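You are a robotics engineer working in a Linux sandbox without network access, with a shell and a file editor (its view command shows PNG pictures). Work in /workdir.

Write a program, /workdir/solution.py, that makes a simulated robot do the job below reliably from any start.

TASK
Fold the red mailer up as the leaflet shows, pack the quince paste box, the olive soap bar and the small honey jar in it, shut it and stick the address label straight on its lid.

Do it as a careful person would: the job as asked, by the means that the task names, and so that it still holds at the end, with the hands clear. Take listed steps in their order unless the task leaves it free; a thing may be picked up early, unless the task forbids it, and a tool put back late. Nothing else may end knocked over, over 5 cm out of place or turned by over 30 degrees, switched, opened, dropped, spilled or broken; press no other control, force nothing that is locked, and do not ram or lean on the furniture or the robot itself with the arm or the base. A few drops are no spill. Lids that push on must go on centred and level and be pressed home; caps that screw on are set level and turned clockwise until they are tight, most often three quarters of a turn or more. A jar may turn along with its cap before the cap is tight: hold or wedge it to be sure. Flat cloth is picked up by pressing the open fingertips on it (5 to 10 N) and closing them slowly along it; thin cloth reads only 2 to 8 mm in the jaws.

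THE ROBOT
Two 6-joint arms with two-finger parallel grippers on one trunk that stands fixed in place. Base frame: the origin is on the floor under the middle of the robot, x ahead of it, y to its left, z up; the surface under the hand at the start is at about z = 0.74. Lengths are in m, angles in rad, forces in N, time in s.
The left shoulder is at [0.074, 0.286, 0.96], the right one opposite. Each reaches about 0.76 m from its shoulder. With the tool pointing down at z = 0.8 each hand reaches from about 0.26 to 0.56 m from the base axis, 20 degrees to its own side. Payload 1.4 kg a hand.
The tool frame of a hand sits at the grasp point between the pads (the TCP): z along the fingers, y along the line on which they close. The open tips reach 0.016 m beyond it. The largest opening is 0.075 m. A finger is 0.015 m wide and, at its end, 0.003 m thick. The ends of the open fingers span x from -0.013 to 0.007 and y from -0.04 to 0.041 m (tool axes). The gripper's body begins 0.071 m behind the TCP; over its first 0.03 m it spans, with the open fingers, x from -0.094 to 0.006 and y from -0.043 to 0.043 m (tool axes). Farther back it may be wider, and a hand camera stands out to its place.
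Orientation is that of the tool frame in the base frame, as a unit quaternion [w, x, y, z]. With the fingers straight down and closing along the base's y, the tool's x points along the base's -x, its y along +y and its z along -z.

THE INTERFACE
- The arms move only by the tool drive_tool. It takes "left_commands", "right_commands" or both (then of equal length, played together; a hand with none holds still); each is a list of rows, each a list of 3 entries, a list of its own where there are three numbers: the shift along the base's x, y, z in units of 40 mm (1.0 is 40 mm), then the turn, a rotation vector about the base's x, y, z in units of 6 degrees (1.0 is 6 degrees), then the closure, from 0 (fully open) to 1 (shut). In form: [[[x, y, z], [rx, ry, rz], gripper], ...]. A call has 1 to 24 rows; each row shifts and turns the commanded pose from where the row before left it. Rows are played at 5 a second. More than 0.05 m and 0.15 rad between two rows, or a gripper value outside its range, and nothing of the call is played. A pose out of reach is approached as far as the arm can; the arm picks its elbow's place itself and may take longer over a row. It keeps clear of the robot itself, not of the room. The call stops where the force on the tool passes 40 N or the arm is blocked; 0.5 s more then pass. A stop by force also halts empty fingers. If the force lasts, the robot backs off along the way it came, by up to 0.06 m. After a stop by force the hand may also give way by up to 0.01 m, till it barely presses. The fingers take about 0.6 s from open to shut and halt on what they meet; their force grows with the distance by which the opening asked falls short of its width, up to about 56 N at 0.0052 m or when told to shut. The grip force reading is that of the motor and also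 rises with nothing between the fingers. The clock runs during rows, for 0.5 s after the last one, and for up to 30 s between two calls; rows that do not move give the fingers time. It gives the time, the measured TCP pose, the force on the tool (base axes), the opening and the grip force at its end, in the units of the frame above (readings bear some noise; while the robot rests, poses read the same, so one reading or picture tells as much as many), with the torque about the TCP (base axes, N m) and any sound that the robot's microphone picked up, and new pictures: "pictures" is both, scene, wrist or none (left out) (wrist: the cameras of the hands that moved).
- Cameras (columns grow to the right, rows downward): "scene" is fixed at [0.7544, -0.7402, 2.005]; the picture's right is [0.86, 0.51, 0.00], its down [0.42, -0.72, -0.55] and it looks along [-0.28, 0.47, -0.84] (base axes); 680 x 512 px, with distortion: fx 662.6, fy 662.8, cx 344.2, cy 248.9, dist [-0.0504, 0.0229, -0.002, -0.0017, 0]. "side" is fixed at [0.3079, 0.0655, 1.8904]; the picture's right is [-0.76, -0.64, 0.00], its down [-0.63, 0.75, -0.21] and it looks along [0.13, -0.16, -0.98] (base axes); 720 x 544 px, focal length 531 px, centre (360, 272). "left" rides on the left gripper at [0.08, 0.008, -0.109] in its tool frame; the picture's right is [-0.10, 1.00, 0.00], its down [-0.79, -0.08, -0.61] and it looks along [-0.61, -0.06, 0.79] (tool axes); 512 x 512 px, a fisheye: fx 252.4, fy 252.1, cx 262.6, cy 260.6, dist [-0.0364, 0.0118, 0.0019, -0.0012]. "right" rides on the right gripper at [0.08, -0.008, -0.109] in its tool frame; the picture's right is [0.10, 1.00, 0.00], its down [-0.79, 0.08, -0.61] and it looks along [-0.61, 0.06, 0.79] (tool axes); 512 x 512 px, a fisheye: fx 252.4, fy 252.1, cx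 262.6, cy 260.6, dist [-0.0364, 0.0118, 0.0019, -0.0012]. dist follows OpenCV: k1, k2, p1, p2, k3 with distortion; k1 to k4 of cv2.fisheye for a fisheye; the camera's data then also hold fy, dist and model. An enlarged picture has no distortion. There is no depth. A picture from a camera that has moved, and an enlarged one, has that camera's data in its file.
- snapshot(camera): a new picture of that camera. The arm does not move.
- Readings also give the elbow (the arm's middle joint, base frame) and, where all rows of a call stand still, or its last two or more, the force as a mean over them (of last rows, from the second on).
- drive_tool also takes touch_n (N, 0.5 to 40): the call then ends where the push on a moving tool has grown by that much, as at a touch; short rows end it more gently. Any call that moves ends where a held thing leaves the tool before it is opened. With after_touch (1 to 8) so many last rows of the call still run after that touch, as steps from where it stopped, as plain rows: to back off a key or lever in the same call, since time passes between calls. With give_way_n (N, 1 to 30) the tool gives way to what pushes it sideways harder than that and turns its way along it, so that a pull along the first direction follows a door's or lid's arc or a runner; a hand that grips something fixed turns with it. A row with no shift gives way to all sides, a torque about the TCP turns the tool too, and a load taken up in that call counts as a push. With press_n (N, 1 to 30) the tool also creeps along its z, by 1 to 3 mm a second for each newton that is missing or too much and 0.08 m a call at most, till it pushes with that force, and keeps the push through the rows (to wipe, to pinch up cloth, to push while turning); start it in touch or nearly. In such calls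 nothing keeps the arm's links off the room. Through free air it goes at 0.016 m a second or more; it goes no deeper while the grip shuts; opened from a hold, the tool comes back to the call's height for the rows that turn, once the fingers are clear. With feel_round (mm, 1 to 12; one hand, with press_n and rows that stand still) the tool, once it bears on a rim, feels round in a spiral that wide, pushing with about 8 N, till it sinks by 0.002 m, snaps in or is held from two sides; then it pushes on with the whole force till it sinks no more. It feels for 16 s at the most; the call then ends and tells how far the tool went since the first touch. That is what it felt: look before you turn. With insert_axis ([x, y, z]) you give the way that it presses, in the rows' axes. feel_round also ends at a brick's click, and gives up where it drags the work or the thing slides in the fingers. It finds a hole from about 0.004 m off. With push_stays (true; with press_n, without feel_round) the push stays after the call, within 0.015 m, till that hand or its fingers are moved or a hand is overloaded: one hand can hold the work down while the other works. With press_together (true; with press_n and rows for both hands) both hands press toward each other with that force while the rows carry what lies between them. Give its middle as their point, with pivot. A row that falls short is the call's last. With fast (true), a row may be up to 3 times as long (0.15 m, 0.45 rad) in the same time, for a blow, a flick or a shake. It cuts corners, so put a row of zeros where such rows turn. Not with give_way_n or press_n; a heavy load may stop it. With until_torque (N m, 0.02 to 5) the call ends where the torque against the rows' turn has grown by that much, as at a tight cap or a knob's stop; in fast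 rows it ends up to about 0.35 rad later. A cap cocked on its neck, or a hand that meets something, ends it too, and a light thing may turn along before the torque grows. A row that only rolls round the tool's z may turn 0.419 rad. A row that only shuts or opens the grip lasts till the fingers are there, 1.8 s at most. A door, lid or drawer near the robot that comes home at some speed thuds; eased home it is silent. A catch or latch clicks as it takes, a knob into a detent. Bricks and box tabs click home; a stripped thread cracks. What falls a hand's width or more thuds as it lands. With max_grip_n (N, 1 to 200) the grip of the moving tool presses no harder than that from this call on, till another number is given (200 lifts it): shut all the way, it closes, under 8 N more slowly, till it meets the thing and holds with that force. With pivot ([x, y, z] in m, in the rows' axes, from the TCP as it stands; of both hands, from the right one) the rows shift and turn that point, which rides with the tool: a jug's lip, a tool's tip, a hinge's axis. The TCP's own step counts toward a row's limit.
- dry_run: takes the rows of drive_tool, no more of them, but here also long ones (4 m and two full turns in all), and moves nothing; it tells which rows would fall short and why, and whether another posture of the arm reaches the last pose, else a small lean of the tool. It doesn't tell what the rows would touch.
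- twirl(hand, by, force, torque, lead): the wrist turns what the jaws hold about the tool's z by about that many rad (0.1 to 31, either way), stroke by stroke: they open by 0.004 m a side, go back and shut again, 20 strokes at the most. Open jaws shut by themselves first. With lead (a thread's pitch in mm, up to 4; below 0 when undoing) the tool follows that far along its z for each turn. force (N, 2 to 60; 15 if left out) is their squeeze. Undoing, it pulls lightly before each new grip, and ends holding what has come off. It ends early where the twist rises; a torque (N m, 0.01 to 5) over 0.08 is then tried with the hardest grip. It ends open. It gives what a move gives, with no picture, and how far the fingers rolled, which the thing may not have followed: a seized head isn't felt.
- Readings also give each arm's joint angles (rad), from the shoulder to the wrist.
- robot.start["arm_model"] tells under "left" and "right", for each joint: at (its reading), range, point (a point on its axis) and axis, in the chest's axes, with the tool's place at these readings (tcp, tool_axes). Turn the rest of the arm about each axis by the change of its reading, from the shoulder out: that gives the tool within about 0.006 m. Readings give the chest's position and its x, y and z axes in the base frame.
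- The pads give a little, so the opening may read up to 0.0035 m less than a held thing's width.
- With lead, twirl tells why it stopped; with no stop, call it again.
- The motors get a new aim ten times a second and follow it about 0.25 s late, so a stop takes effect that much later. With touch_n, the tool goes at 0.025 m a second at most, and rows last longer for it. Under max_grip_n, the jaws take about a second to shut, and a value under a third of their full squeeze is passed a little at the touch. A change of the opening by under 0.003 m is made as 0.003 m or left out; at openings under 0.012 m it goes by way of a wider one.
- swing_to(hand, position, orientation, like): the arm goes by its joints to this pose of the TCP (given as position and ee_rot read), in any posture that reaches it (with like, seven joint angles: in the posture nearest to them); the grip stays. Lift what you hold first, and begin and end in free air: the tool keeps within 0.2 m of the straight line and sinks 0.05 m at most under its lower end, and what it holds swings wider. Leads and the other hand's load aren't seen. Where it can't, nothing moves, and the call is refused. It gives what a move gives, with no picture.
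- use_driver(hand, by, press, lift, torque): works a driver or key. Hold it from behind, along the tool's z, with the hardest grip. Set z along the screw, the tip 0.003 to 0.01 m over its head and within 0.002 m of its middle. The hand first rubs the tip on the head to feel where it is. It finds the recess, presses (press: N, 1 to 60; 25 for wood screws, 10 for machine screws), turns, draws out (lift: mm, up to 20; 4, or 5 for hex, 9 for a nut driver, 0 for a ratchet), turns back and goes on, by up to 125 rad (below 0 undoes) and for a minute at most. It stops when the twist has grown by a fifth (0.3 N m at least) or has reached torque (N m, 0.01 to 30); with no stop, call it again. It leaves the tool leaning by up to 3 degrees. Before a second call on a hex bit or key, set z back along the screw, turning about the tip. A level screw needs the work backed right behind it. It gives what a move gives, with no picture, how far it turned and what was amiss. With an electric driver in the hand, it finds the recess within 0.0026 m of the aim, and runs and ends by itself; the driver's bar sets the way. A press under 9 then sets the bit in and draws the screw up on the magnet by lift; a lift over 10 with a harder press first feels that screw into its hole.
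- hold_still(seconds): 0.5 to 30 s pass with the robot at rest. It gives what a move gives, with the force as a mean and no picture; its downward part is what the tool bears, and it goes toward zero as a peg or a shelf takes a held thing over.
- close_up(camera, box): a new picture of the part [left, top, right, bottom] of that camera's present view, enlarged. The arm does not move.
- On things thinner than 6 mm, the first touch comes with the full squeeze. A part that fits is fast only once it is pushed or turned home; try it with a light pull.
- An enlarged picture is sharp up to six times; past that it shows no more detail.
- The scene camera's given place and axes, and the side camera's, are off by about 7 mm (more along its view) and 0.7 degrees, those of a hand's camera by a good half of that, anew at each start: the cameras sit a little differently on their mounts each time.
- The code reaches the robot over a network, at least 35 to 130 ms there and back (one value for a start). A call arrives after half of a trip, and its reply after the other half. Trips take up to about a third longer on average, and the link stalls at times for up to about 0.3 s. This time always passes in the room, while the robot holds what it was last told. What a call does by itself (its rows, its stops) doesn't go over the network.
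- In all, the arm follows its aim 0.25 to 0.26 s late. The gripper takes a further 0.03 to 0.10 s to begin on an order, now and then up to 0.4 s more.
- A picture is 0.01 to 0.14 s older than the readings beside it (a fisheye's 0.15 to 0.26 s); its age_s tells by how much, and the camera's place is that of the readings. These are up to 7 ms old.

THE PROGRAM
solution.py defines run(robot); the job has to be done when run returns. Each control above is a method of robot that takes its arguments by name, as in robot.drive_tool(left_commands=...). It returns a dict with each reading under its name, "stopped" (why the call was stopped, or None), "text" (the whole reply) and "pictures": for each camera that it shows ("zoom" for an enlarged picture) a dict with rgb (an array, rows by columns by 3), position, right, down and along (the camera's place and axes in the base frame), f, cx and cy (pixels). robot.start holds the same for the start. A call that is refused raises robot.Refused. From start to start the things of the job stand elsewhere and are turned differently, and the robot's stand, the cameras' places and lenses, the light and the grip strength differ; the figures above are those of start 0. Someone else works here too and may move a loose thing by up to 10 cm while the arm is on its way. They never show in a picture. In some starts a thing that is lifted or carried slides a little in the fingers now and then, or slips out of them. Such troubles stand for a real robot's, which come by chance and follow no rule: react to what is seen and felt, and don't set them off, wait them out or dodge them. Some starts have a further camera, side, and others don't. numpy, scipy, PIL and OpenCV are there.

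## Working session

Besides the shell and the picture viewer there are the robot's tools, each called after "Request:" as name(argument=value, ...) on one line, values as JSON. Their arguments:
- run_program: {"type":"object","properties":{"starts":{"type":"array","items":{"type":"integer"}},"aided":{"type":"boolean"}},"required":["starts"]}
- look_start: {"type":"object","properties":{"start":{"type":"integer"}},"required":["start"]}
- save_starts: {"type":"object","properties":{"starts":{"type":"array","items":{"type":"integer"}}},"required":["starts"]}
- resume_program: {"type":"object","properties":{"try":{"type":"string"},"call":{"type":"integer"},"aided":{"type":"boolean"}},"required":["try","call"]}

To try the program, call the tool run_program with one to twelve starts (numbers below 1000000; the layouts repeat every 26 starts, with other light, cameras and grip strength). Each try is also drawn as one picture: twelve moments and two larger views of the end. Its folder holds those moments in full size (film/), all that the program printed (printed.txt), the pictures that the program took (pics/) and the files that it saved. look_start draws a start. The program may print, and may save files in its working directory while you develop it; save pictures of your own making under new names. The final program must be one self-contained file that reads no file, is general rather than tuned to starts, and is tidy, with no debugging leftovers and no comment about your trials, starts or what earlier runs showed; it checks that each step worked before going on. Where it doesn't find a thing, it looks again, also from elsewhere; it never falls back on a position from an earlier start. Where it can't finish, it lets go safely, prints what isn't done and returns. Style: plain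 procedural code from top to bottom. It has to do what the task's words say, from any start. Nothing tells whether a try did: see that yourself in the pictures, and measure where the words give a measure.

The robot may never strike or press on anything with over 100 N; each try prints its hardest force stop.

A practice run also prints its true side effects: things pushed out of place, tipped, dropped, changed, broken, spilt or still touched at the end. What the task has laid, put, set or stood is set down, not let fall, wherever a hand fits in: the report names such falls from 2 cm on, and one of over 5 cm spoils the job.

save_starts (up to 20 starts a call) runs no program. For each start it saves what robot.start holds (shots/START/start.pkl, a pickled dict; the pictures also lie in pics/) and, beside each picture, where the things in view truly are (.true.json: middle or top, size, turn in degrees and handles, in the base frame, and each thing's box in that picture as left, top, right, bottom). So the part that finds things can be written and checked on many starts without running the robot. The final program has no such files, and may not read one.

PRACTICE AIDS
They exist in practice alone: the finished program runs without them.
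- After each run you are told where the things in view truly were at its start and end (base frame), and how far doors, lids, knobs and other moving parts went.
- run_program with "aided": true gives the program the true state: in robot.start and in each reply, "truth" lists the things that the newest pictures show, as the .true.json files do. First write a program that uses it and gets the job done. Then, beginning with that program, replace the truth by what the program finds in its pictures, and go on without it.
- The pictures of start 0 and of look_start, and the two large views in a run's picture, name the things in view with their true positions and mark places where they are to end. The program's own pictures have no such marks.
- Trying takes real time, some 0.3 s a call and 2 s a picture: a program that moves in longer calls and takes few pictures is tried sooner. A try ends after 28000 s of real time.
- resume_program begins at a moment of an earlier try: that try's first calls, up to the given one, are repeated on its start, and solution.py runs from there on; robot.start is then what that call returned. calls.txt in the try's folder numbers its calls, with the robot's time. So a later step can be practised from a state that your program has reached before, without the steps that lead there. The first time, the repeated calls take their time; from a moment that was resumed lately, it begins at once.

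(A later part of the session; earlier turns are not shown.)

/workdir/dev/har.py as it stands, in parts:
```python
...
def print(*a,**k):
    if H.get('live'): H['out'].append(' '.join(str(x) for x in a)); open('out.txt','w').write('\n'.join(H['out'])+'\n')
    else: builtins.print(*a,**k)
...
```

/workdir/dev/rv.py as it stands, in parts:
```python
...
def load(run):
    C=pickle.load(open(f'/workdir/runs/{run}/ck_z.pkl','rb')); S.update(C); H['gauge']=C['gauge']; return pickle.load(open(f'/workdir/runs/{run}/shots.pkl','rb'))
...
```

Request:
run_program(starts=[48,29,5,17,9,11,4,46], aided=true)

```text
start 48: the program ran to its end; ended at 250 s after 168 calls; force stops 0; side effects: none; picture: runs/111_start48/film.png
truly, at the start (base frame, m): red mailer middle [0.451, 0.062, 0.741], turned -69.0 degrees; quince paste box middle [0.499, 0.503, 0.749], turned 10.0 degrees; red mailer inside top [0.455, 0.064, 0.743], turned -69.0 degrees; olive soap bar middle [0.663, 0.361, 0.749], turned -19.0 degrees; small honey jar middle [0.398, -0.28, 0.759], turned 123.0 degrees; address label middle [0.685, -0.336, 0.815], turned -76.0 degrees; red mailer left inner wall middle [0.38, 0.248, 0.741], turned to 0.0 degrees (shut 90.0, open 0.0); red mailer left wall top middle [0.392, 0.216, 0.741], turned to 0.0 degrees (shut 90.0, open 0.0); red mailer left outer wall middle [0.405, 0.184, 0.741], turned to 0.0 degrees (shut 90.0, open 0.0); red mailer right front ear middle [0.409, -0.085, 0.741], turned to -0.0 degrees (shut 90.0, open 0.0); red mailer left front ear middle [0.322, 0.144, 0.741], turned to -0.0 degrees (shut 90.0, open 0.0); red mailer left back ear middle [0.493, 0.209, 0.741], turned to 0.0 degrees (shut 90.0, open 0.0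); red mailer front wall middle [0.365, 0.029, 0.741], turned to 0.0 degrees (shut 90.0, open 0.0); red mailer right outer wall middle [0.498, -0.059, 0.741], turned to 0.0 degrees (shut 90.0, open 0.0); red mailer right wall top middle [0.51, -0.092, 0.741], turned to 0.0 degrees (shut 90.0, open 0.0); red mailer right inner wall middle [0.523, -0.124, 0.741], turned to 0.0 degrees (shut 90.0, open 0.0)
truly, at the end (base frame, m): red mailer middle [0.451, 0.062, 0.741], turned -69.0 degrees; quince paste box middle [0.499, 0.503, 0.749], turned 10.0 degrees; red mailer inside top [0.455, 0.064, 0.743], turned -69.0 degrees; olive soap bar middle [0.663, 0.361, 0.749], turned -19.0 degrees; small honey jar middle [0.398, -0.28, 0.759], turned 123.0 degrees; address label middle [0.678, -0.339, 0.815], turned -76.0 degrees; label feeder middle [0.725, -0.326, 0.777], turned -76.0 degrees; red mailer right inner wall middle [0.523, -0.124, 0.741], turned to 0.0 degrees (shut 90.0, open 0.0); red mailer left inner wall middle [0.38, 0.248, 0.741], turned to 0.0 degrees (shut 90.0, open 0.0); red mailer right wall top middle [0.51, -0.092, 0.741], turned to 0.0 degrees (shut 90.0, open 0.0); red mailer left wall top middle [0.392, 0.216, 0.741], turned to 0.0 degrees (shut 90.0, open 0.0); red mailer right outer wall middle [0.498, -0.059, 0.741], turned to 0.0 degrees (shut 90.0, open 0.0); red mailer left outer wall middle [0.405, 0.184, 0.741], turned to 0.0 degrees (shut 90.0, open 0.0); red mailer left front ear middle [0.322, 0.144, 0.741], turned to -0.0 degrees (shut 90.0, open 0.0); red mailer right front ear middle [0.409, -0.085, 0.741], turned to -0.0 degrees (shut 90.0, open 0.0); red mailer right back ear middle [0.581, -0.019, 0.741], turned to 0.0 degrees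 (shut 90.0, open 0.0)
truly, parts that move: red mailer left inner wall turns from 90 (shut) to 0 (open) degrees: 0 at the start, 0 to 0 on the way, 0 at the end; red mailer left wall top turns from 90 (shut) to 0 (open) degrees: 0 at the start, 0 to 0 on the way, 0 at the end; red mailer left outer wall turns from 90 (shut) to 0 (open) degrees: 0 at the start, 0 to 0 on the way, 0 at the end; red mailer right front ear turns from 90 (shut) to 0 (open) degrees: -0 at the start, -0 to -0 on the way, -0 at the end; red mailer left front ear turns from 90 (shut) to 0 (open) degrees: -0 at the start, -0 to -0 on the way, -0 at the end; red mailer left back ear turns from 90 (shut) to 0 (open) degrees: 0 at the start, 0 to 0 on the way, 0 at the end; red mailer front wall turns from 90 (shut) to 0 (open) degrees: 0 at the start, 0 to 0 on the way, 0 at the end; red mailer right outer wall turns from 90 (shut) to 0 (open) degrees: 0 at the start, 0 to 0 on the way, 0 at the end
done cal

start 29: the program ran to its end; ended at 256 s after 167 calls; force stops 1, the hardest at 40 N; side effects: none; picture: runs/111_start29/film.png
truly, at the start (base frame, m): red mailer middle [0.332, 0.036, 0.741], turned -80.0 degrees; quince paste box middle [0.263, 0.446, 0.749], turned 131.0 degrees; red mailer inside top [0.336, 0.036, 0.743], turned -80.0 degrees; olive soap bar middle [0.359, 0.36, 0.749], turned -65.0 degrees; small honey jar middle [0.247, -0.275, 0.759], turned -104.0 degrees; address label middle [0.333, -0.383, 0.815], turned -110.0 degrees; red mailer right outer wall middle [0.353, -0.092, 0.741], turned to 0.0 degrees (shut 90.0, open 0.0); red mailer right wall top middle [0.359, -0.127, 0.741], turned to 0.0 degrees (shut 90.0, open 0.0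); red mailer right front ear middle [0.262, -0.1, 0.741], turned to -0.0 degrees (shut 90.0, open 0.0); red mailer right inner wall middle [0.365, -0.161, 0.741], turned to 0.0 degrees (shut 90.0, open 0.0); red mailer right back ear middle [0.443, -0.07, 0.741], turned to 0.0 degrees (shut 90.0, open 0.0); red mailer front wall middle [0.24, 0.02, 0.741], turned to 0.0 degrees (shut 90.0, open 0.0); red mailer left outer wall middle [0.31, 0.164, 0.741], turned to 0.0 degrees (shut 90.0, open 0.0); red mailer left wall top middle [0.305, 0.198, 0.741], turned to 0.0 degrees (shut 90.0, open 0.0); red mailer back wall middle [0.424, 0.051, 0.741], turned to -0.0 degrees (shut 90.0, open 0.0); red mailer left front ear middle [0.221, 0.141, 0.741], turned to -0.0 degrees (shut 90.0, open 0.0)
truly, at the end (base frame, m): red mailer middle [0.332, 0.036, 0.741], turned -80.0 degrees; quince paste box middle [0.263, 0.446, 0.749], turned 131.0 degrees; red mailer inside top [0.336, 0.036, 0.743], turned -80.0 degrees; olive soap bar middle [0.359, 0.36, 0.749], turned -65.0 degrees; small honey jar middle [0.247, -0.275, 0.759], turned -104.0 degrees; address label middle [0.333, -0.383, 0.815], turned -109.0 degrees; label feeder middle [0.372, -0.396, 0.777], turned -110.0 degrees; red mailer right inner wall middle [0.365, -0.161, 0.741], turned to 0.0 degrees (shut 90.0, open 0.0); red mailer left inner wall middle [0.299, 0.232, 0.741], turned to 0.0 degrees (shut 90.0, open 0.0); red mailer right wall top middle [0.359, -0.127, 0.741], turned to 0.0 degrees (shut 90.0, open 0.0); red mailer right front ear middle [0.262, -0.1, 0.741], turned to -0.0 degrees (shut 90.0, open 0.0); red mailer left wall top middle [0.305, 0.198, 0.741], turned to 0.0 degrees (shut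 90.0, open 0.0); red mailer right outer wall middle [0.353, -0.092, 0.741], turned to 0.0 degrees (shut 90.0, open 0.0); red mailer left outer wall middle [0.31, 0.164, 0.741], turned to 0.0 degrees (shut 90.0, open 0.0); red mailer left back ear middle [0.402, 0.172, 0.741], turned to 0.0 degrees (shut 90.0, open 0.0); red mailer left front ear middle [0.221, 0.141, 0.741], turned to -0.0 degrees (shut 90.0, open 0.0)
truly, parts that move: red mailer right outer wall turns from 90 (shut) to 0 (open) degrees: 0 at the start, 0 to 0 on the way, 0 at the end; red mailer right wall top turns from 90 (shut) to 0 (open) degrees: 0 at the start, 0 to 0 on the way, 0 at the end; red mailer right front ear turns from 90 (shut) to 0 (open) degrees: -0 at the start, -0 to -0 on the way, -0 at the end; red mailer right inner wall turns from 90 (shut) to 0 (open) degrees: 0 at the start, 0 to 0 on the way, 0 at the end; red mailer right back ear turns from 90 (shut) to 0 (open) degrees: 0 at the start, 0 to 0 on the way, 0 at the end; red mailer front wall turns from 90 (shut) to 0 (open) degrees: 0 at the start, 0 to 0 on the way, 0 at the end; red mailer left outer wall turns from 90 (shut) to 0 (open) degrees: 0 at the start, 0 to 0 on the way, 0 at the end; red mailer left wall top turns from 90 (shut) to 0 (open) degrees: 0 at the start, 0 to 0 on the way, 0 at the end
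done cal

start 5: the program ran to its end; ended at 280 s after 172 calls; force stops 0; side effects: none; picture: runs/111_start5/film.png
truly, at the start (base frame, m): red mailer middle [0.432, -0.016, 0.741], turned -96.0 degrees; quince paste box middle [0.474, 0.32, 0.749], turned -131.0 degrees; red mailer inside top [0.436, -0.016, 0.743], turned -96.0 degrees; olive soap bar middle [0.338, 0.244, 0.749], turned 144.0 degrees; small honey jar middle [0.331, -0.386, 0.759], turned 123.0 degrees; address label middle [0.41, -0.524, 0.815], turned -121.0 degrees; red mailer left front ear middle [0.354, 0.115, 0.741], turned to -0.0 degrees (shut 90.0, open 0.0); red mailer front wall middle [0.34, -0.007, 0.741], turned to 0.0 degrees (shut 90.0, open 0.0); red mailer left outer wall middle [0.446, 0.113, 0.741], turned to 0.0 degrees (shut 90.0, open 0.0); red mailer left wall top middle [0.449, 0.148, 0.741], turned to 0.0 degrees (shut 90.0, open 0.0); red mailer left inner wall middle [0.453, 0.182, 0.741], turned to 0.0 degrees (shut 90.0, open 0.0); red mailer right front ear middle [0.329, -0.128, 0.741], turned to -0.0 degrees (shut 90.0, open 0.0); red mailer right wall top middle [0.416, -0.18, 0.741], turned to 0.0 degrees (shut 90.0, open 0.0); red mailer right outer wall middle [0.419, -0.145, 0.741], turned to 0.0 degrees (shut 90.0, open 0.0); red mailer right inner wall middle [0.412, -0.214, 0.741], turned to 0.0 degrees (shut 90.0, open 0.0); red mailer left back ear middle [0.536, 0.096, 0.741], turned to 0.0 degrees (shut 90.0, open 0.0)
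truly, at the end (base frame, m): red mailer middle [0.432, -0.016, 0.741], turned -96.0 degrees; quince paste box middle [0.474, 0.32, 0.749], turned -131.0 degrees; red mailer inside top [0.436, -0.016, 0.743], turned -96.0 degrees; olive soap bar middle [0.338, 0.244, 0.749], turned 144.0 degrees; small honey jar middle [0.331, -0.386, 0.759], turned 123.0 degrees; address label middle [0.416, -0.529, 0.815], turned -121.0 degrees; label feeder middle [0.445, -0.545, 0.777], turned -121.0 degrees; red mailer right inner wall middle [0.412, -0.214, 0.741], turned to 0.0 degrees (shut 90.0, open 0.0); red mailer right wall top middle [0.416, -0.18, 0.741], turned to 0.0 degrees (shut 90.0, open 0.0); red mailer left inner wall middle [0.453, 0.182, 0.741], turned to 0.0 degrees (shut 90.0, open 0.0); red mailer right outer wall middle [0.419, -0.145, 0.741], turned to 0.0 degrees (shut 90.0, open 0.0); red mailer left front ear middle [0.354, 0.115, 0.741], turned to -0.0 degrees (shut 90.0, open 0.0); red mailer right front ear middle [0.329, -0.128, 0.741], turned to -0.0 degrees (shut 90.0, open 0.0); red mailer left wall top middle [0.449, 0.148, 0.741], turned to 0.0 degrees (shut 90.0, open 0.0); red mailer right back ear middle [0.511, -0.147, 0.741], turned to 0.0 degrees (shut 90.0, open 0.0); red mailer left outer wall middle [0.446, 0.113, 0.741], turned to 0.0 degrees (shut 90.0, open 0.0)
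truly, parts that move: red mailer left front ear turns from 90 (shut) to 0 (open) degrees: -0 at the start, -0 to -0 on the way, -0 at the end; red mailer front wall turns from 90 (shut) to 0 (open) degrees: 0 at the start, 0 to 0 on the way, 0 at the end; red mailer left outer wall turns from 90 (shut) to 0 (open) degrees: 0 at the start, 0 to 0 on the way, 0 at the end; red mailer left wall top turns from 90 (shut) to 0 (open) degrees: 0 at the start, 0 to 0 on the way, 0 at the end; red mailer left inner wall turns from 90 (shut) to 0 (open) degrees: 0 at the start, 0 to 0 on the way, 0 at the end; red mailer right front ear turns from 90 (shut) to 0 (open) degrees: -0 at the start, -0 to -0 on the way, -0 at the end; red mailer right wall top turns from 90 (shut) to 0 (open) degrees: 0 at the start, 0 to 0 on the way, 0 at the end; red mailer right outer wall turns from 90 (shut) to 0 (open) degrees: 0 at the start, 0 to 0 on the way, 0 at the end
done cal

start 17: the program ran to its end; ended at 269 s after 162 calls; force stops 0; side effects: none; picture: runs/111_start17/film.png
truly, at the start (base frame, m): red mailer middle [0.415, 0.037, 0.741], turned -175.0 degrees; quince paste box middle [0.274, 0.394, 0.749], turned 60.0 degrees; red mailer inside top [0.416, 0.033, 0.743], turned -175.0 degrees; olive soap bar middle [0.406, 0.245, 0.749], turned 100.0 degrees; small honey jar middle [0.236, -0.146, 0.759], turned 23.0 degrees; address label middle [0.552, -0.362, 0.815], turned -90.0 degrees; red mailer right back ear middle [0.302, -0.065, 0.741], turned to 0.0 degrees (shut 90.0, open 0.0); red mailer right wall top middle [0.251, 0.022, 0.741], turned to 0.0 degrees (shut 90.0, open 0.0); red mailer right outer wall middle [0.286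, 0.025, 0.741], turned to 0.0 degrees (shut 90.0, open 0.0); red mailer right inner wall middle [0.217, 0.019, 0.741], turned to 0.0 degrees (shut 90.0, open 0.0); red mailer right lid wing middle [0.322, -0.157, 0.741], turned to 0.0 degrees (shut 90.0, open 0.0); red mailer right front ear middle [0.285, 0.117, 0.741], turned to -0.0 degrees (shut 90.0, open 0.0); red mailer front wall middle [0.407, 0.13, 0.741], turned to 0.0 degrees (shut 90.0, open 0.0); red mailer back wall middle [0.424, -0.056, 0.741], turned to -0.0 degrees (shut 90.0, open 0.0); red mailer lid middle [0.432, -0.147, 0.741], turned to -0.0 degrees (shut 90.0, open 0.0); red mailer left front ear middle [0.529, 0.14, 0.741], turned to -0.0 degrees (shut 90.0, open 0.0)
truly, at the end (base frame, m): red mailer middle [0.415, 0.037, 0.741], turned -175.0 degrees; quince paste box middle [0.274, 0.394, 0.749], turned 60.0 degrees; red mailer inside top [0.416, 0.033, 0.743], turned -175.0 degrees; olive soap bar middle [0.406, 0.245, 0.749], turned 100.0 degrees; small honey jar middle [0.236, -0.146, 0.759], turned 23.0 degrees; address label middle [0.551, -0.362, 0.815], turned -90.0 degrees; label feeder middle [0.592, -0.361, 0.777], turned -90.0 degrees; red mailer tuck flap middle [0.44, -0.234, 0.741], turned to -0.0 degrees (shut 90.0, open 0.0); red mailer lid middle [0.432, -0.147, 0.741], turned to -0.0 degrees (shut 90.0, open 0.0); red mailer left lid wing middle [0.542, -0.137, 0.741], turned to 0.0 degrees (shut 90.0, open 0.0); red mailer right lid wing middle [0.322, -0.157, 0.741], turned to 0.0 degrees (shut 90.0, open 0.0); red mailer back wall middle [0.424, -0.056, 0.741], turned to -0.0 degrees (shut 90.0, open 0.0); red mailer left back ear middle [0.545, -0.043, 0.741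], turned to 0.0 degrees (shut 90.0, open 0.0); red mailer right back ear middle [0.302, -0.065, 0.741], turned to 0.0 degrees (shut 90.0, open 0.0); red mailer right front ear middle [0.285, 0.117, 0.741], turned to -0.0 degrees (shut 90.0, open 0.0); red mailer front wall middle [0.407, 0.13, 0.741], turned to 0.0 degrees (shut 90.0, open 0.0)
truly, parts that move: red mailer right back ear turns from 90 (shut) to 0 (open) degrees: 0 at the start, 0 to 0 on the way, 0 at the end; red mailer right wall top turns from 90 (shut) to 0 (open) degrees: 0 at the start, 0 to 0 on the way, 0 at the end; red mailer right outer wall turns from 90 (shut) to 0 (open) degrees: 0 at the start, 0 to 0 on the way, 0 at the end; red mailer right inner wall turns from 90 (shut) to 0 (open) degrees: 0 at the start, 0 to 0 on the way, 0 at the end; red mailer right lid wing turns from 90 (shut) to 0 (open) degrees: 0 at the start, 0 to 0 on the way, 0 at the end; red mailer right front ear turns from 90 (shut) to 0 (open) degrees: -0 at the start, -0 to -0 on the way, -0 at the end; red mailer front wall turns from 90 (shut) to 0 (open) degrees: 0 at the start, 0 to 0 on the way, 0 at the end; red mailer back wall turns from 90 (shut) to 0 (open) degrees: -0 at the start, -0 to -0 on the way, -0 at the end
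done cal

start 9: the program ran to its end; ended at 245 s after 161 calls; force stops 0; side effects: none; picture: runs/111_start9/film.png
truly, at the start (base frame, m): red mailer middle [0.554, -0.001, 0.741], turned 65.0 degrees; quince paste box middle [0.501, 0.35, 0.749], turned 169.0 degrees; red mailer inside top [0.55, 0.0, 0.743], turned 65.0 degrees; olive soap bar middle [0.68, 0.29, 0.749], turned 136.0 degrees; small honey jar middle [0.423, -0.263, 0.759], turned 22.0 degrees; address label middle [0.667, -0.373, 0.815], turned -55.0 degrees; red mailer left lid wing middle [0.339, -0.021, 0.741], turned to 0.0 degrees (shut 90.0, open 0.0); red mailer left back ear middle [0.418, -0.072, 0.741], turned to 0.0 degrees (shut 90.0, open 0.0); red mailer left inner wall middle [0.468, -0.181, 0.741], turned to 0.0 degrees (shut 90.0, open 0.0); red mailer left wall top middle [0.483, -0.15, 0.741], turned to 0.0 degrees (shut 90.0, open 0.0); red mailer left outer wall middle [0.498, -0.119, 0.741], turned to 0.0 degrees (shut 90.0, open 0.0); red mailer lid middle [0.387, 0.078, 0.741], turned to -0.0 degrees (shut 90.0, open 0.0); red mailer back wall middle [0.469, 0.039, 0.741], turned to -0.0 degrees (shut 90.0, open 0.0); red mailer tuck flap middle [0.308, 0.116, 0.741], turned to -0.0 degrees (shut 90.0, open 0.0); red mailer left front ear middle [0.584, -0.151, 0.741], turned to -0.0 degrees (shut 90.0, open 0.0); red mailer right lid wing middle [0.434, 0.178, 0.741], turned to 0.0 degrees (shut 90.0, open 0.0)
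truly, at the end (base frame, m): red mailer middle [0.554, -0.001, 0.741], turned 65.0 degrees; quince paste box middle [0.501, 0.35, 0.749], turned 169.0 degrees; red mailer inside top [0.55, 0.0, 0.743], turned 65.0 degrees; olive soap bar middle [0.68, 0.29, 0.749], turned 136.0 degrees; small honey jar middle [0.423, -0.263, 0.759], turned 22.0 degrees; address label middle [0.665, -0.377, 0.815], turned -55.0 degrees; label feeder middle [0.7, -0.35, 0.777], turned -55.0 degrees; red mailer left front ear middle [0.584, -0.151, 0.741], turned to -0.0 degrees (shut 90.0, open 0.0); red mailer left inner wall middle [0.468, -0.181, 0.741], turned to 0.0 degrees (shut 90.0, open 0.0); red mailer left wall top middle [0.483, -0.15, 0.741], turned to 0.0 degrees (shut 90.0, open 0.0); red mailer left outer wall middle [0.498, -0.119, 0.741], turned to 0.0 degrees (shut 90.0, open 0.0); red mailer right lid wing middle [0.434, 0.178, 0.741], turned to 0.0 degrees (shut 90.0, open 0.0); red mailer tuck flap middle [0.308, 0.116, 0.741], turned to -0.0 degrees (shut 90.0, open 0.0); red mailer front wall middle [0.637, -0.041, 0.741], turned to 0.0 degrees (shut 90.0, open 0.0); red mailer left back ear middle [0.418, -0.072, 0.741], turned to 0.0 degrees (shut 90.0, open 0.0); red mailer lid middle [0.387, 0.078, 0.741], turned to -0.0 degrees (shut 90.0, open 0.0)
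truly, parts that move: red mailer left lid wing turns from 90 (shut) to 0 (open) degrees: 0 at the start, 0 to 0 on the way, 0 at the end; red mailer left back ear turns from 90 (shut) to 0 (open) degrees: 0 at the start, 0 to 0 on the way, 0 at the end; red mailer left inner wall turns from 90 (shut) to 0 (open) degrees: 0 at the start, 0 to 0 on the way, 0 at the end; red mailer left wall top turns from 90 (shut) to 0 (open) degrees: 0 at the start, 0 to 0 on the way, 0 at the end; red mailer left outer wall turns from 90 (shut) to 0 (open) degrees: 0 at the start, 0 to 0 on the way, 0 at the end; red mailer lid turns from 90 (shut) to 0 (open) degrees: -0 at the start, -0 to -0 on the way, -0 at the end; red mailer back wall turns from 90 (shut) to 0 (open) degrees: -0 at the start, -0 to -0 on the way, -0 at the end; red mailer tuck flap turns from 90 (shut) to 0 (open) degrees: -0 at the start, -0 to -0 on the way, -0 at the end
done cal

start 11: the program ran to its end; ended at 250 s after 169 calls; force stops 0; side effects: none; picture: runs/111_start11/film.png
truly, at the start (base frame, m): red mailer middle [0.368, -0.014, 0.741], turned 132.0 degrees; quince paste box middle [0.593, 0.25, 0.749], turned -162.0 degrees; red mailer inside top [0.365, -0.017, 0.743], turned 132.0 degrees; olive soap bar middle [0.313, 0.327, 0.749], turned 32.0 degrees; small honey jar middle [0.545, -0.261, 0.759], turned -147.0 degrees; address label middle [0.344, -0.366, 0.815], turned -111.0 degrees; red mailer left back ear middle [0.382, -0.167, 0.741], turned to 0.0 degrees (shut 90.0, open 0.0); red mailer left lid wing middle [0.304, -0.22, 0.741], turned to 0.0 degrees (shut 90.0, open 0.0); red mailer back wall middle [0.299, -0.077, 0.741], turned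 to -0.0 degrees (shut 90.0, open 0.0); red mailer lid middle [0.231, -0.138, 0.741], turned to -0.0 degrees (shut 90.0, open 0.0); red mailer left outer wall middle [0.455, -0.111, 0.741], turned to 0.0 degrees (shut 90.0, open 0.0); red mailer left wall top middle [0.478, -0.137, 0.741], turned to 0.0 degrees (shut 90.0, open 0.0); label feeder middle [0.382, -0.381, 0.777], turned -111.0 degrees; red mailer left inner wall middle [0.501, -0.162, 0.741], turned to 0.0 degrees (shut 90.0, open 0.0); red mailer right front ear middle [0.354, 0.138, 0.741], turned to -0.0 degrees (shut 90.0, open 0.0); red mailer right outer wall middle [0.281, 0.082, 0.741], turned to 0.0 degrees (shut 90.0, open 0.0)
truly, at the end (base frame, m): red mailer middle [0.368, -0.014, 0.741], turned 132.0 degrees; quince paste box middle [0.593, 0.25, 0.749], turned -162.0 degrees; red mailer inside top [0.365, -0.017, 0.743], turned 132.0 degrees; olive soap bar middle [0.313, 0.327, 0.749], turned 32.0 degrees; small honey jar middle [0.545, -0.261, 0.759], turned -147.0 degrees; address label middle [0.344, -0.366, 0.815], turned -112.0 degrees; label feeder middle [0.382, -0.381, 0.777], turned -111.0 degrees; red mailer left lid wing middle [0.304, -0.22, 0.741], turned to 0.0 degrees (shut 90.0, open 0.0); red mailer tuck flap middle [0.166, -0.196, 0.741], turned to -0.0 degrees (shut 90.0, open 0.0); red mailer left back ear middle [0.382, -0.167, 0.741], turned to 0.0 degrees (shut 90.0, open 0.0); red mailer lid middle [0.231, -0.138, 0.741], turned to -0.0 degrees (shut 90.0, open 0.0); red mailer back wall middle [0.299, -0.077, 0.741], turned to -0.0 degrees (shut 90.0, open 0.0); red mailer left inner wall middle [0.501, -0.162, 0.741], turned to 0.0 degrees (shut 90.0, open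 0.0); red mailer left wall top middle [0.478, -0.137, 0.741], turned to 0.0 degrees (shut 90.0, open 0.0); red mailer left outer wall middle [0.455, -0.111, 0.741], turned to 0.0 degrees (shut 90.0, open 0.0); red mailer right lid wing middle [0.156, -0.056, 0.741], turned to 0.0 degrees (shut 90.0, open 0.0)
truly, parts that move: red mailer left back ear turns from 90 (shut) to 0 (open) degrees: 0 at the start, 0 to 0 on the way, 0 at the end; red mailer left lid wing turns from 90 (shut) to 0 (open) degrees: 0 at the start, 0 to 0 on the way, 0 at the end; red mailer back wall turns from 90 (shut) to 0 (open) degrees: -0 at the start, -0 to -0 on the way, -0 at the end; red mailer lid turns from 90 (shut) to 0 (open) degrees: -0 at the start, -0 to -0 on the way, -0 at the end; red mailer left outer wall turns from 90 (shut) to 0 (open) degrees: 0 at the start, 0 to 0 on the way, 0 at the end; red mailer left wall top turns from 90 (shut) to 0 (open) degrees: 0 at the start, 0 to 0 on the way, 0 at the end; red mailer left inner wall turns from 90 (shut) to 0 (open) degrees: 0 at the start, 0 to 0 on the way, 0 at the end; red mailer right front ear turns from 90 (shut) to 0 (open) degrees: -0 at the start, -0 to -0 on the way, -0 at the end
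done cal

start 4: the program ran to its end; ended at 285 s after 183 calls; force stops 0; side effects: none; picture: runs/111_start4/film.png
truly, at the start (base frame, m): red mailer middle [0.485, -0.035, 0.741], turned -39.0 degrees; quince paste box middle [0.537, 0.337, 0.749], turned 136.0 degrees; red mailer inside top [0.487, -0.031, 0.743], turned -39.0 degrees; olive soap bar middle [0.407, 0.228, 0.749], turned -79.0 degrees; small honey jar middle [0.456, -0.478, 0.759], turned -63.0 degrees; address label middle [0.647, -0.505, 0.815], turned -54.0 degrees; red mailer left inner wall middle [0.331, 0.092, 0.741], turned to 0.0 degrees (shut 90.0, open 0.0); red mailer left wall top middle [0.357, 0.07, 0.741], turned to 0.0 degrees (shut 90.0, open 0.0); red mailer left outer wall middle [0.384, 0.048, 0.741], turned to 0.0 degrees (shut 90.0, open 0.0); red mailer left front ear middle [0.332, -0.028, 0.741], turned to -0.0 degrees (shut 90.0, open 0.0); red mailer left back ear middle [0.448, 0.114, 0.741], turned to 0.0 degrees (shut 90.0, open 0.0); red mailer left lid wing middle [0.517, 0.179, 0.741], turned to 0.0 degrees (shut 90.0, open 0.0); red mailer front wall middle [0.426, -0.106, 0.741], turned to 0.0 degrees (shut 90.0, open 0.0); red mailer back wall middle [0.544, 0.037, 0.741], turned to -0.0 degrees (shut 90.0, open 0.0); red mailer lid middle [0.602, 0.108, 0.741], turned to -0.0 degrees (shut 90.0, open 0.0); red mailer right outer wall middle [0.585, -0.117, 0.741], turned to 0.0 degrees (shut 90.0, open 0.0)
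truly, at the end (base frame, m): red mailer middle [0.485, -0.035, 0.741], turned -39.0 degrees; quince paste box middle [0.537, 0.337, 0.749], turned 136.0 degrees; red mailer inside top [0.487, -0.031, 0.743], turned -39.0 degrees; olive soap bar middle [0.407, 0.228, 0.749], turned -79.0 degrees; small honey jar middle [0.456, -0.478, 0.759], turned -63.0 degrees; address label middle [0.39, -0.101, 0.997], turned 120.0 degrees; red mailer left front ear middle [0.332, -0.028, 0.741], turned to -0.0 degrees (shut 90.0, open 0.0); red mailer front wall middle [0.426, -0.106, 0.741], turned to 0.0 degrees (shut 90.0, open 0.0); red mailer left outer wall middle [0.384, 0.048, 0.741], turned to 0.0 degrees (shut 90.0, open 0.0); red mailer left wall top middle [0.357, 0.07, 0.741], turned to 0.0 degrees (shut 90.0, open 0.0); red mailer left inner wall middle [0.331, 0.092, 0.741], turned to 0.0 degrees (shut 90.0, open 0.0); red mailer right front ear middle [0.521, -0.183, 0.741], turned to -0.0 degrees (shut 90.0, open 0.0); red mailer left back ear middle [0.448, 0.114, 0.741], turned to 0.0 degrees (shut 90.0, open 0.0); red mailer back wall middle [0.544, 0.037, 0.741], turned to -0.0 degrees (shut 90.0, open 0.0); red mailer right outer wall middle [0.585, -0.117, 0.741], turned to 0.0 degrees (shut 90.0, open 0.0); red mailer right wall top middle [0.612, -0.139, 0.741], turned to 0.0 degrees (shut 90.0, open 0.0)
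truly, parts that move: red mailer left inner wall turns from 90 (shut) to 0 (open) degrees: 0 at the start, 0 to 0 on the way, 0 at the end; red mailer left wall top turns from 90 (shut) to 0 (open) degrees: 0 at the start, 0 to 0 on the way, 0 at the end; red mailer left outer wall turns from 90 (shut) to 0 (open) degrees: 0 at the start, 0 to 0 on the way, 0 at the end; red mailer left front ear turns from 90 (shut) to 0 (open) degrees: -0 at the start, -0 to -0 on the way, -0 at the end; red mailer left back ear turns from 90 (shut) to 0 (open) degrees: 0 at the start, 0 to 0 on the way, 0 at the end; red mailer left lid wing turns from 90 (shut) to 0 (open) degrees: 0 at the start, 0 to 0 on the way, 0 at the end; red mailer front wall turns from 90 (shut) to 0 (open) degrees: 0 at the start, 0 to 0 on the way, 0 at the end; red mailer back wall turns from 90 (shut) to 0 (open) degrees: -0 at the start, -0 to -0 on the way, -0 at the end
Trouble('the address label is not found')

start 46: the program ran to its end; ended at 263 s after 169 calls; force stops 0; side effects: none; picture: runs/111_start46/film.png
truly, at the start (base frame, m): red mailer middle [0.464, 0.197, 0.741], turned -4.0 degrees; quince paste box middle [0.536, 0.538, 0.749], turned -88.0 degrees; red mailer inside top [0.465, 0.201, 0.743], turned -4.0 degrees; olive soap bar middle [0.331, 0.478, 0.749], turned -9.0 degrees; small honey jar middle [0.308, -0.157, 0.759], turned 63.0 degrees; address label middle [0.372, -0.303, 0.815], turned -81.0 degrees; red mailer left front ear middle [0.336, 0.114, 0.741], turned to -0.0 degrees (shut 90.0, open 0.0); red mailer left wall top middle [0.3, 0.209, 0.741], turned to 0.0 degrees (shut 90.0, open 0.0); red mailer left back ear middle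 [0.349, 0.297, 0.741], turned to 0.0 degrees (shut 90.0, open 0.0); red mailer left inner wall middle [0.266, 0.211, 0.741], turned to 0.0 degrees (shut 90.0, open 0.0); red mailer left outer wall middle [0.335, 0.206, 0.741], turned to 0.0 degrees (shut 90.0, open 0.0); red mailer left lid wing middle [0.367, 0.39, 0.741], turned to 0.0 degrees (shut 90.0, open 0.0); red mailer front wall middle [0.458, 0.104, 0.741], turned to 0.0 degrees (shut 90.0, open 0.0); red mailer back wall middle [0.471, 0.29, 0.741], turned to -0.0 degrees (shut 90.0, open 0.0); label feeder middle [0.412, -0.296, 0.777], turned -81.0 degrees; red mailer lid middle [0.477, 0.381, 0.741], turned to -0.0 degrees (shut 90.0, open 0.0)
truly, at the end (base frame, m): red mailer middle [0.464, 0.197, 0.741], turned -4.0 degrees; quince paste box middle [0.536, 0.538, 0.749], turned -88.0 degrees; red mailer inside top [0.465, 0.201, 0.743], turned -4.0 degrees; olive soap bar middle [0.331, 0.478, 0.749], turned -9.0 degrees; small honey jar middle [0.308, -0.157, 0.759], turned 63.0 degrees; address label middle [0.371, -0.303, 0.815], turned -81.0 degrees; label feeder middle [0.411, -0.296, 0.777], turned -81.0 degrees; red mailer left lid wing middle [0.367, 0.39, 0.741], turned to 0.0 degrees (shut 90.0, open 0.0); red mailer left back ear middle [0.349, 0.297, 0.741], turned to 0.0 degrees (shut 90.0, open 0.0); red mailer left inner wall middle [0.266, 0.211, 0.741], turned to 0.0 degrees (shut 90.0, open 0.0); red mailer left wall top middle [0.3, 0.209, 0.741], turned to 0.0 degrees (shut 90.0, open 0.0); red mailer lid middle [0.477, 0.381, 0.741], turned to -0.0 degrees (shut 90.0, open 0.0); red mailer tuck flap middle [0.484, 0.468, 0.741], turned to -0.0 degrees (shut 90.0, open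 0.0); red mailer left outer wall middle [0.335, 0.206, 0.741], turned to 0.0 degrees (shut 90.0, open 0.0); red mailer back wall middle [0.471, 0.29, 0.741], turned to -0.0 degrees (shut 90.0, open 0.0); red mailer left front ear middle [0.336, 0.114, 0.741], turned to -0.0 degrees (shut 90.0, open 0.0)
truly, parts that move: red mailer left front ear turns from 90 (shut) to 0 (open) degrees: -0 at the start, -0 to -0 on the way, -0 at the end; red mailer left wall top turns from 90 (shut) to 0 (open) degrees: 0 at the start, 0 to 0 on the way, 0 at the end; red mailer left back ear turns from 90 (shut) to 0 (open) degrees: 0 at the start, 0 to 0 on the way, 0 at the end; red mailer left inner wall turns from 90 (shut) to 0 (open) degrees: 0 at the start, 0 to 0 on the way, 0 at the end; red mailer left outer wall turns from 90 (shut) to 0 (open) degrees: 0 at the start, 0 to 0 on the way, 0 at the end; red mailer left lid wing turns from 90 (shut) to 0 (open) degrees: 0 at the start, 0 to 0 on the way, 0 at the end; red mailer front wall turns from 90 (shut) to 0 (open) degrees: 0 at the start, 0 to 0 on the way, 0 at the end; red mailer back wall turns from 90 (shut) to 0 (open) degrees: -0 at the start, -0 to -0 on the way, -0 at the end
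done cal
```

```bash
cd /workdir; for d in runs/111_*; do echo "## $d"; grep -v "gauge\|== ck\|found\|offset\|balk.*missed" $d/out.txt | sed 's/ z\[.*//; s/label //' | cut -c1-150; done
```

```text
## runs/111_start11
grip -1 65
   closed 0 0 w 16.1 err [-2.3  0.4  1.6] [ 345. -366.  821.] y-111.0 t0
   after [ 344. -366.  815.] y-111.0 t0
   closed -5 0 w 23.0 err [ 1.   0.5 -0.3] [ 344. -366.  816.] y-111.0 t0
   after [ 344. -366.  815.] y-111.0 t0
   closed 5 0 w 17.9 err [-2.2  0.6 -0.4] [ 345. -366.  822.] y-111.0 t0
   after [ 344. -366.  815.] y-111.0 t0
   closed 0 5 w 23.5 err [-2.9 -0.2 -2.3] [ 344. -366.  818.] y-111.0 t0
   after [ 344. -366.  815.] y-111.0 t0
   closed 0 -5 w 20.2 err [ 4.7 -2.9  3.1] [ 346. -367.  822.] y-111.0 t0
   after [ 344. -366.  815.] y-111.0 t0
   closed 0 0 w 26.2 err [-3.  -1.3 -2.1] [ 344. -366.  816.] y-111.0 t1
   after [ 344. -366.  815.] y-112.0 t0
## runs/111_start17
grip -1 30
   closed 0 0 w 12.9 err [ 1.1 -1.   0.4] [ 552. -362.  819.] y-90.0 t0
   after [ 552. -362.  815.] y-90.0 t0
   closed -5 0 w 12.9 err [2.3 1.7 2.5] [ 552. -362.  819.] y-90.0 t0
   after [ 552. -362.  815.] y-90.0 t0
   closed 5 0 w 9.9 err [ 1.1  1.9 -0.1] [ 552. -362.  820.] y-90.0 t0
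   after [ 552. -362.  815.] y-90.0 t0
   closed 0 5 w 12.9 err [1.1 0.9 1. ] [ 553. -362.  820.] y-90.0 t0
   after [ 551. -362.  815.] y-90.0 t0
   closed 0 -5 w 13.3 err [0.9 2.2 0.4] [ 551. -362.  817.] y-90.0 t1
   after [ 551. -362.  815.] y-90.0 t0
   closed 0 0 w 12.9 err [ 1.6  1.7 -0.5] [ 551. -362.  818.] y-90.0 t4
   after [ 551. -362.  815.] y-90.0 t0
## runs/111_start29
grip -1 70
   closed 0 0 w 19.0 err [-6.1  1.5  0.4] [ 334. -383.  817.] y-110.0 t0
   after [ 333. -383.  815.] y-110.0 t0
   closed -5 0 w 23.0 err [-1.1 -0.4 -0.1] [ 333. -383.  815.] y-110.0 t0
   after [ 333. -383.  815.] y-110.0 t0
   closed 5 0 w 22.8 err [-7.1  2.  -0.2] [ 334. -383.  819.] y-110.0 t0
   after [ 333. -383.  815.] y-110.0 t0
   closed 0 5 w 14.2 err [-6.2  4.9 -3.7] [ 333. -383.  816.] y-110.0 t0
   after [ 333. -383.  815.] y-110.0 t0
  !! call 146 take_label:2038 row 2 (right hand): the force on the tool passed its limit at 40 [[0.3, -0.4, 0.3], [3.9, -0.6, -2.6]]
  balk 148 take_label:2038 the arm was held up
   after [ 333. -383.  815.] y-109.0 t0
   closed 0 0 w 18.4 err [-3.3  3.  -1.2] [ 333. -383.  817.] y-109.0 t0
   after [ 333. -383.  815.] y-109.0 t0
## runs/111_start4
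grip 1 15
   closed 0 0 w 0.5 err [-0.8  1.8  3.9] [ 648. -504.  821.] y-54.0 t5
   after [ 648. -505.  815.] y-54.0 t1
   closed -5 0 w 11.0 err [ 2.5 -0.7  6.8] [ 648. -505.  819.] y-54.0 t5
   after [ 645. -507.  815.] y-54.0 t1
   closed 5 0 w 11.0 err [-0.9  3.4 -3.2] [ 645. -507.  816.] y-54.0 t1
   after [ 645. -507.  815.] y-54.0 t0
   closed 0 5 w 0.2 err [-4.   3.2 -2.3] [ 645. -506.  820.] y-54.0 t2
   after [ 645. -507.  815.] y-54.0 t0
   closed 0 -5 w 10.8 err [0.5 2.1 0.6] [ 645. -507.  815.] y-54.0 t0
   after [ 599. -537.  819.] y-53.0 t5
## runs/111_start46
grip -1 60
   closed 0 0 w 17.1 err [-4.   1.6 -0.6] [ 372. -303.  817.] y-81.0 t0
   after [ 372. -303.  815.] y-81.0 t0
   closed -5 0 w 22.8 err [-1.3 -0.6 -1.7] [ 372. -303.  815.] y-81.0 t0
   after [ 372. -303.  815.] y-81.0 t0
   closed 5 0 w 20.1 err [-6.4 -0.5 -1.8] [ 372. -303.  817.] y-81.0 t0
   after [ 372. -303.  815.] y-81.0 t0
   closed 0 5 w 17.1 err [ 0.4  0.8 -0. ] [ 373. -303.  822.] y-81.0 t0
   after [ 372. -303.  815.] y-81.0 t0
   closed 0 -5 w 17.1 err [-3.2  1.7  0.3] [ 372. -303.  817.] y-81.0 t0
   after [ 371. -303.  815.] y-81.0 t0
   closed 0 0 w 22.0 err [-3.3  0.5 -2. ] [ 371. -303.  815.] y-81.0 t0
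   after [ 371. -303.  815.] y-81.0 t0
## runs/111_start48
grip -1 30
   closed 0 0 w 10.4 err [-2.4  1.6 -4. ] [ 685. -336.  820.] y-76.0 t0
   after [ 680. -337.  815.] y-76.0 t1
   closed -5 0 w 12.9 err [-0.3 -0.  -1.4] [ 680. -337.  815.] y-76.0 t1
   after [ 680. -337.  815.] y-76.0 t1
   closed 5 0 w 10.1 err [-1.  -0.5 -2.6] [ 680. -337.  817.] y-76.0 t1
   after [ 678. -339.  815.] y-76.0 t0
   closed 0 5 w 10.1 err [-0.8 -0.1 -3.6] [ 678. -339.  818.] y-76.0 t3
   after [ 678. -339.  815.] y-76.0 t0
   closed 0 -5 w 13.4 err [-2.   0.9 -1.1] [ 678. -339.  813.] y-76.0 t0
   after [ 678. -339.  815.] y-76.0 t0
   closed 0 0 w 12.9 err [-0.2  3.4 -2.3] [ 678. -339.  816.] y-76.0 t0
   after [ 678. -339.  815.] y-76.0 t0
## runs/111_start5
grip -1 30
   closed 0 0 w 0.2 err [-1.  -2.   5.3] [ 413. -525.  823.] y-121.0 t1
   after [ 411. -524.  815.] y-121.0 t1
   closed -5 0 w 5.0 err [-2.4 -1.1 -1.9] [ 413. -527.  821.] y-121.0 t10
   after [ 415. -528.  815.] y-121.0 t0
   closed 5 0 w 6.9 err [-0.6 -0.1 -2.7] [ 416. -528.  818.] y-121.0 t0
   after [ 415. -528.  815.] y-121.0 t0
   closed 0 5 w 0.2 err [-2.2 -1.   2.1] [ 417. -529.  823.] y-121.0 t3
   after [ 415. -528.  815.] y-121.0 t0
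   closed 0 -5 w 0.2 err [-0.3 -2.5  8.4] [ 417. -529.  823.] y-121.0 t0
   after [ 415. -528.  815.] y-121.0 t0
   closed 0 0 w 0.0 err [ 0.1 -1.2  3.7] [ 418. -529.  823.] y-121.0 t1
   after [ 416. -529.  815.] y-121.0 t0
## runs/111_start9
grip 1 30
   closed 0 0 w 13.1 err [-1.9  1.5 -4.8] [ 667. -373.  816.] y-55.0 t0
   after [ 667. -373.  815.] y-55.0 t0
   closed -5 0 w 11.0 err [ 1.2  0.1 -1.3] [ 667. -373.  816.] y-55.0 t0
   after [ 665. -377.  815.] y-55.0 t0
   closed 5 0 w 9.4 err [ 0.9 -0.  -1.5] [ 665. -377.  821.] y-55.0 t0
   after [ 665. -377.  815.] y-55.0 t0
   closed 0 5 w 13.0 err [-0.7  0.2 -2.9] [ 665. -377.  818.] y-55.0 t3
   after [ 665. -377.  815.] y-55.0 t0
   closed 0 -5 w 10.1 err [3.9 0.1 3.2] [ 665. -377.  817.] y-55.0 t2
   after [ 665. -377.  814.] y-55.0 t0
   closed 0 0 w 13.0 err [ 2.8 -0.3  0.9] [ 665. -377.  818.] y-55.0 t0
   after [ 665. -377.  815.] y-55.0 t0
```

```bash
cd /workdir; cat > /tmp/a.py <<'E'
import cv2,numpy as np,sys
L=[('5',0),('5',1),('5',5),('17',0),('48',0),('9',0),('4',0),('11',0)]
t=[cv2.resize(cv2.imread(f'/workdir/runs/111_start{s}/s{i}.png')[185:305,205:325],(360,360),interpolation=cv2.INTER_CUBIC) for s,i in L]
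cv2.imwrite('/tmp/m.png',np.vstack([np.hstack(t[:4]),np.hstack(t[4:])]))
E
python3 /tmp/a.py; grep -h "offset" runs/111_start5/out.txt runs/111_start4/out.txt runs/111_start17/out.txt | cut -c1-90; sed -n 2036,2040p dev/prog.py
```

```text
75 offset [-0.9  2.2 -0.9 -0.6] label [ 410. -524.  815.] y-121.0 t0 z[0.814, 0.816] n75
93 offset [0.8 2.2 0.3 0. ] label [ 411. -524.  815.] y-121.0 t1 z[0.814, 0.816] n93
109 offset [0.6 2.1 1.2 0.6] label [ 415. -528.  815.] y-121.0 t0 z[0.815, 0.816] n109
127 offset [-0.2  2.8  1.2  0.6] label [ 415. -528.  815.] y-121.0 t0 z[0.815, 0.816] n127
145 offset [-1.1  2.1  0.3 -0.2] label [ 415. -528.  815.] y-121.0 t0 z[0.815, 0.816] n145
163 offset [0.6 2.6 1.6 0.8] label [ 415. -528.  815.] y-121.0 t0 z[0.815, 0.816] n163
74 offset [-1.7 -0.6  1.6 -0.4] label [ 647. -505.  815.] y-54.0 t0 z[0.814, 0.816] n74
90 offset [-3.2 -0.6  0.9 -0.9] label [ 648. -505.  815.] y-54.0 t1 z[0.814, 0.816] n90
109 offset [-0.8  0.2  9.4  0.4] label [ 645. -507.  815.] y-54.0 t1 z[0.814, 0.816] n109
127 offset [-2.6  0.   4.4  0. ] label [ 645. -507.  815.] y-54.0 t0 z[0.815, 0.816] n127
145 offset [-3.4 -1.1  1.9 -0.6] label [ 645. -507.  815.] y-54.0 t0 z[0.814, 0.816] n145
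76 offset [-1.9  0.6  4.4 -0.2] label [ 552. -362.  815.] y-90.0 t0 z[0.814, 0.816] n76
90 offset [-1.5  0.6  5.9 -0.4] label [ 552. -362.  815.] y-90.0 t0 z[0.815, 0.815] n90
105 offset [-1.1  0.4  6.2 -0.4] label [ 552. -362.  815.] y-90.0 t0 z[0.815, 0.815] n105
121 offset [-1.3  0.6  6.6  0. ] label [ 552. -362.  815.] y-90.0 t0 z[0.815, 0.816] n121
136 offset [-1.1  0.2  5.   0.2] label [ 551. -362.  815.] y-90.0 t0 z[0.814, 0.816] n136
153 offset [-0.8  0.2  5.6  0. ] label [ 551. -362.  815.] y-90.0 t0 z[0.814, 0.816] n153
    settle('right', within=0.002, tries=2)
    follow({'right': [at(-nip, -1, opening)]}, speed=0.04)
    settle('right', within=0.002, tries=2)
    follow({'right': [at(-nip, 2)]}, rest=4, max_grip_n=20)
    if not label_in_jaws():
```

View /tmp/m.png

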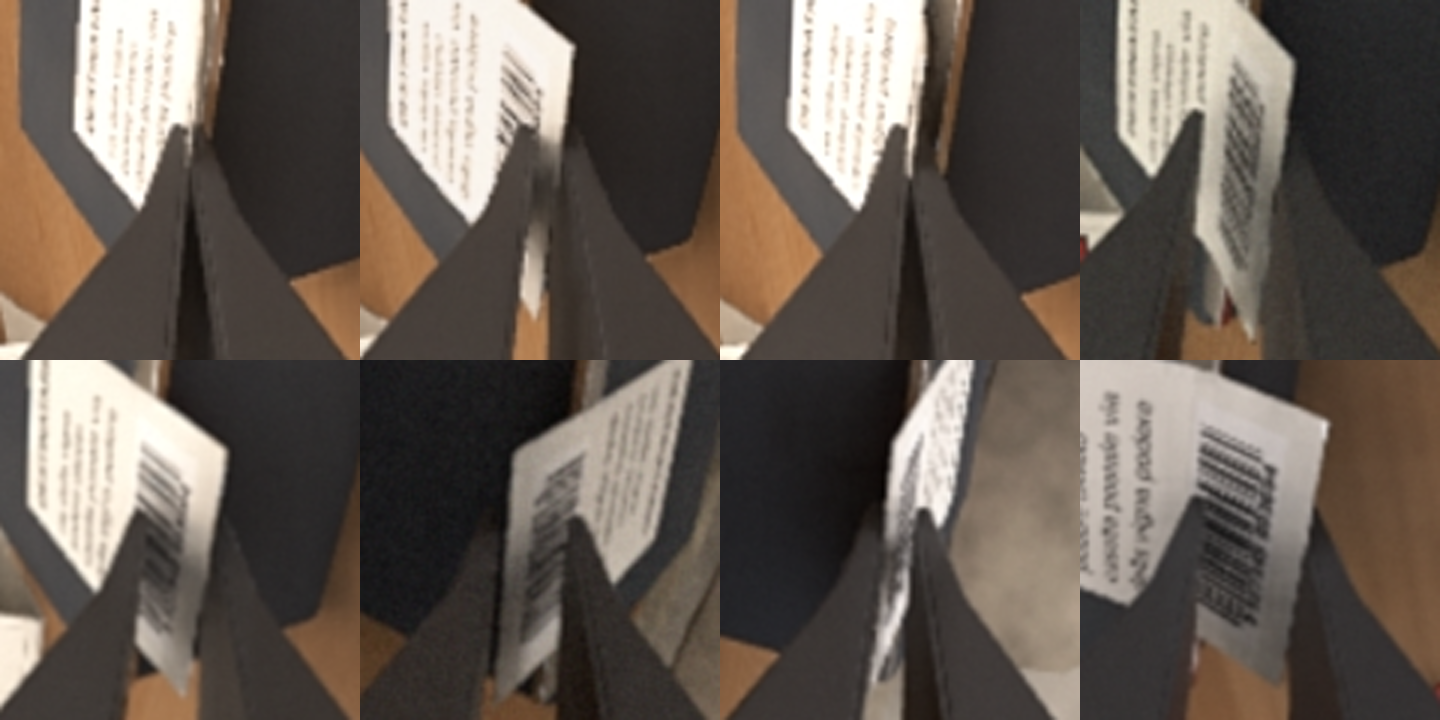

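```bash
cd /workdir; cat > /tmp/a.py <<'E'
import pickle,glob,collections,numpy as np
for f in sorted(glob.glob('/workdir/runs/09[01]_*/log.pkl')+glob.glob('/workdir/runs/109_*/log.pkl')):
    L=pickle.load(open(f,'rb')); out=[]
    for a,b,c in zip(L,L[1:],L[2:]):
        if b[1].startswith('take_label') and c[1].startswith('take_label') and a[1].startswith('take_label') and b[7]['right']['rows'][-1][2]>0.99 and a[7]['right']['rows'][-1][2]<0.9:
            out.append(f"{b[0]} e{(a[3]['right'][0]*1000).round()} e{(b[3]['right'][0]*1000).round()} w{b[3]['right'][1]*1000:.1f}>{c[3]['right'][1]*1000:.1f}")
    if out: print(f[14:26],' | '.join(out[:2]))
E
python3 /tmp/a.py
```

```text
090_start1/l 719 e[ 1. -0. -0.] e[ 1. -2.  3.] w0.3>0.3
090_start10/ 761 e[-0.  1. -2.] e[1. 1. 3.] w0.5>0.5
090_start14/ 653 e[1. 0. 1.] e[2. 0. 1.] w0.3>0.3
090_start15/ 716 e[-1. -0.  0.] e[ 8. -2.  9.] w0.5>0.5
090_start3/l 714 e[-0. -1. -2.] e[-5. -0. -5.] w14.0>0.3
090_start5/l 741 e[ 6. -4. 10.] e[-0.  0. -4.] w0.0>0.0 | 773 e[-1.  0. -2.] e[-1. -1.  4.] w0.2>0.2
090_start6/l 700 e[-1.  1. -0.] e[ 2. -0.  1.] w0.3>0.3
090_start7/l 714 e[-1.  1. -1.] e[1. 3. 4.] w0.5>0.5
090_start8/l 762 e[ 0.  0. -2.] e[ 4. -2.  3.] w0.3>0.3
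091_start0/l 718 e[ 1. -1. -1.] e[-1. -0.  2.] w0.2>0.2
091_start11/ 920 e[ 0.  0. -1.] e[ 4. -2.  6.] w0.2>0.2
091_start12/ 756 e[ 1. -0.  0.] e[4. 1. 2.] w0.4>0.4
091_start13/ 799 e[ 1. -1. -0.] e[ 1. -0.  3.] w0.3>0.3
091_start16/ 746 e[ 0. -0.  1.] e[ 1. -1.  2.] w0.5>0.5
091_start17/ 747 e[ 1. -1.  1.] e[ 2. -1.  1.] w0.0>0.0 | 780 e[ 0. -0. -0.] e[2. 1. 2.] w0.4>0.4
091_start18/ 696 e[1. 1. 2.] e[3. 1. 3.] w0.3>0.3
091_start19/ 664 e[ 2. -1.  0.] e[ 4. -2.  2.] w0.3>0.3
091_start2/l 804 e[1. 1. 1.] e[3. 2. 1.] w0.4>0.4
091_start4/l 633 e[-1.  2. -1.] e[-1.  2.  1.] w0.2>0.2
091_start9/l 752 e[0. 1. 1.] e[ 4. -0.  2.] w0.2>0.2
109_start29/ 916 e[-1.  0. -1.] e[-5.  1. -4.] w6.4>0.0 | 952 e[ 1.  0. -0.] e[-7.  2. -6.] w17.6>0.2
109_start31/ 826 e[ 0.  0. -1.] e[ 2. -0.  2.] w0.3>0.3
109_start32/ 838 e[1. 2. 1.] e[2. 1. 1.] w0.4>0.4
109_start33/ 860 e[-0. -1.  0.] e[ 2. -4.  3.] w0.2>0.2
109_start34/ 922 e[-0.  1. -1.] e[ 2. -1.  2.] w0.3>0.3
109_start46/ 796 e[1. 1. 0.] e[4. 1. 5.] w0.4>0.4
109_start47/ 849 e[1. 1. 1.] e[ 1. -1.  4.] w0.3>0.3
109_start48/ 836 e[ 1. -0.  3.] e[-0.  3. -1.] w0.0>0.0 | 875 e[ 0. -1. -0.] e[ 1. -2. -1.] w0.0>0.0
109_start49/ 797 e[-2. -1. -1.] e[ 6. -2.  8.] w0.4>0.4
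109_start50/ 879 e[-0. -0.  0.] e[-2.  0.  4.] w0.2>0.2
109_start51/ 845 e[ 1. -1. -0.] e[2. 0. 2.] w0.4>0.4
```

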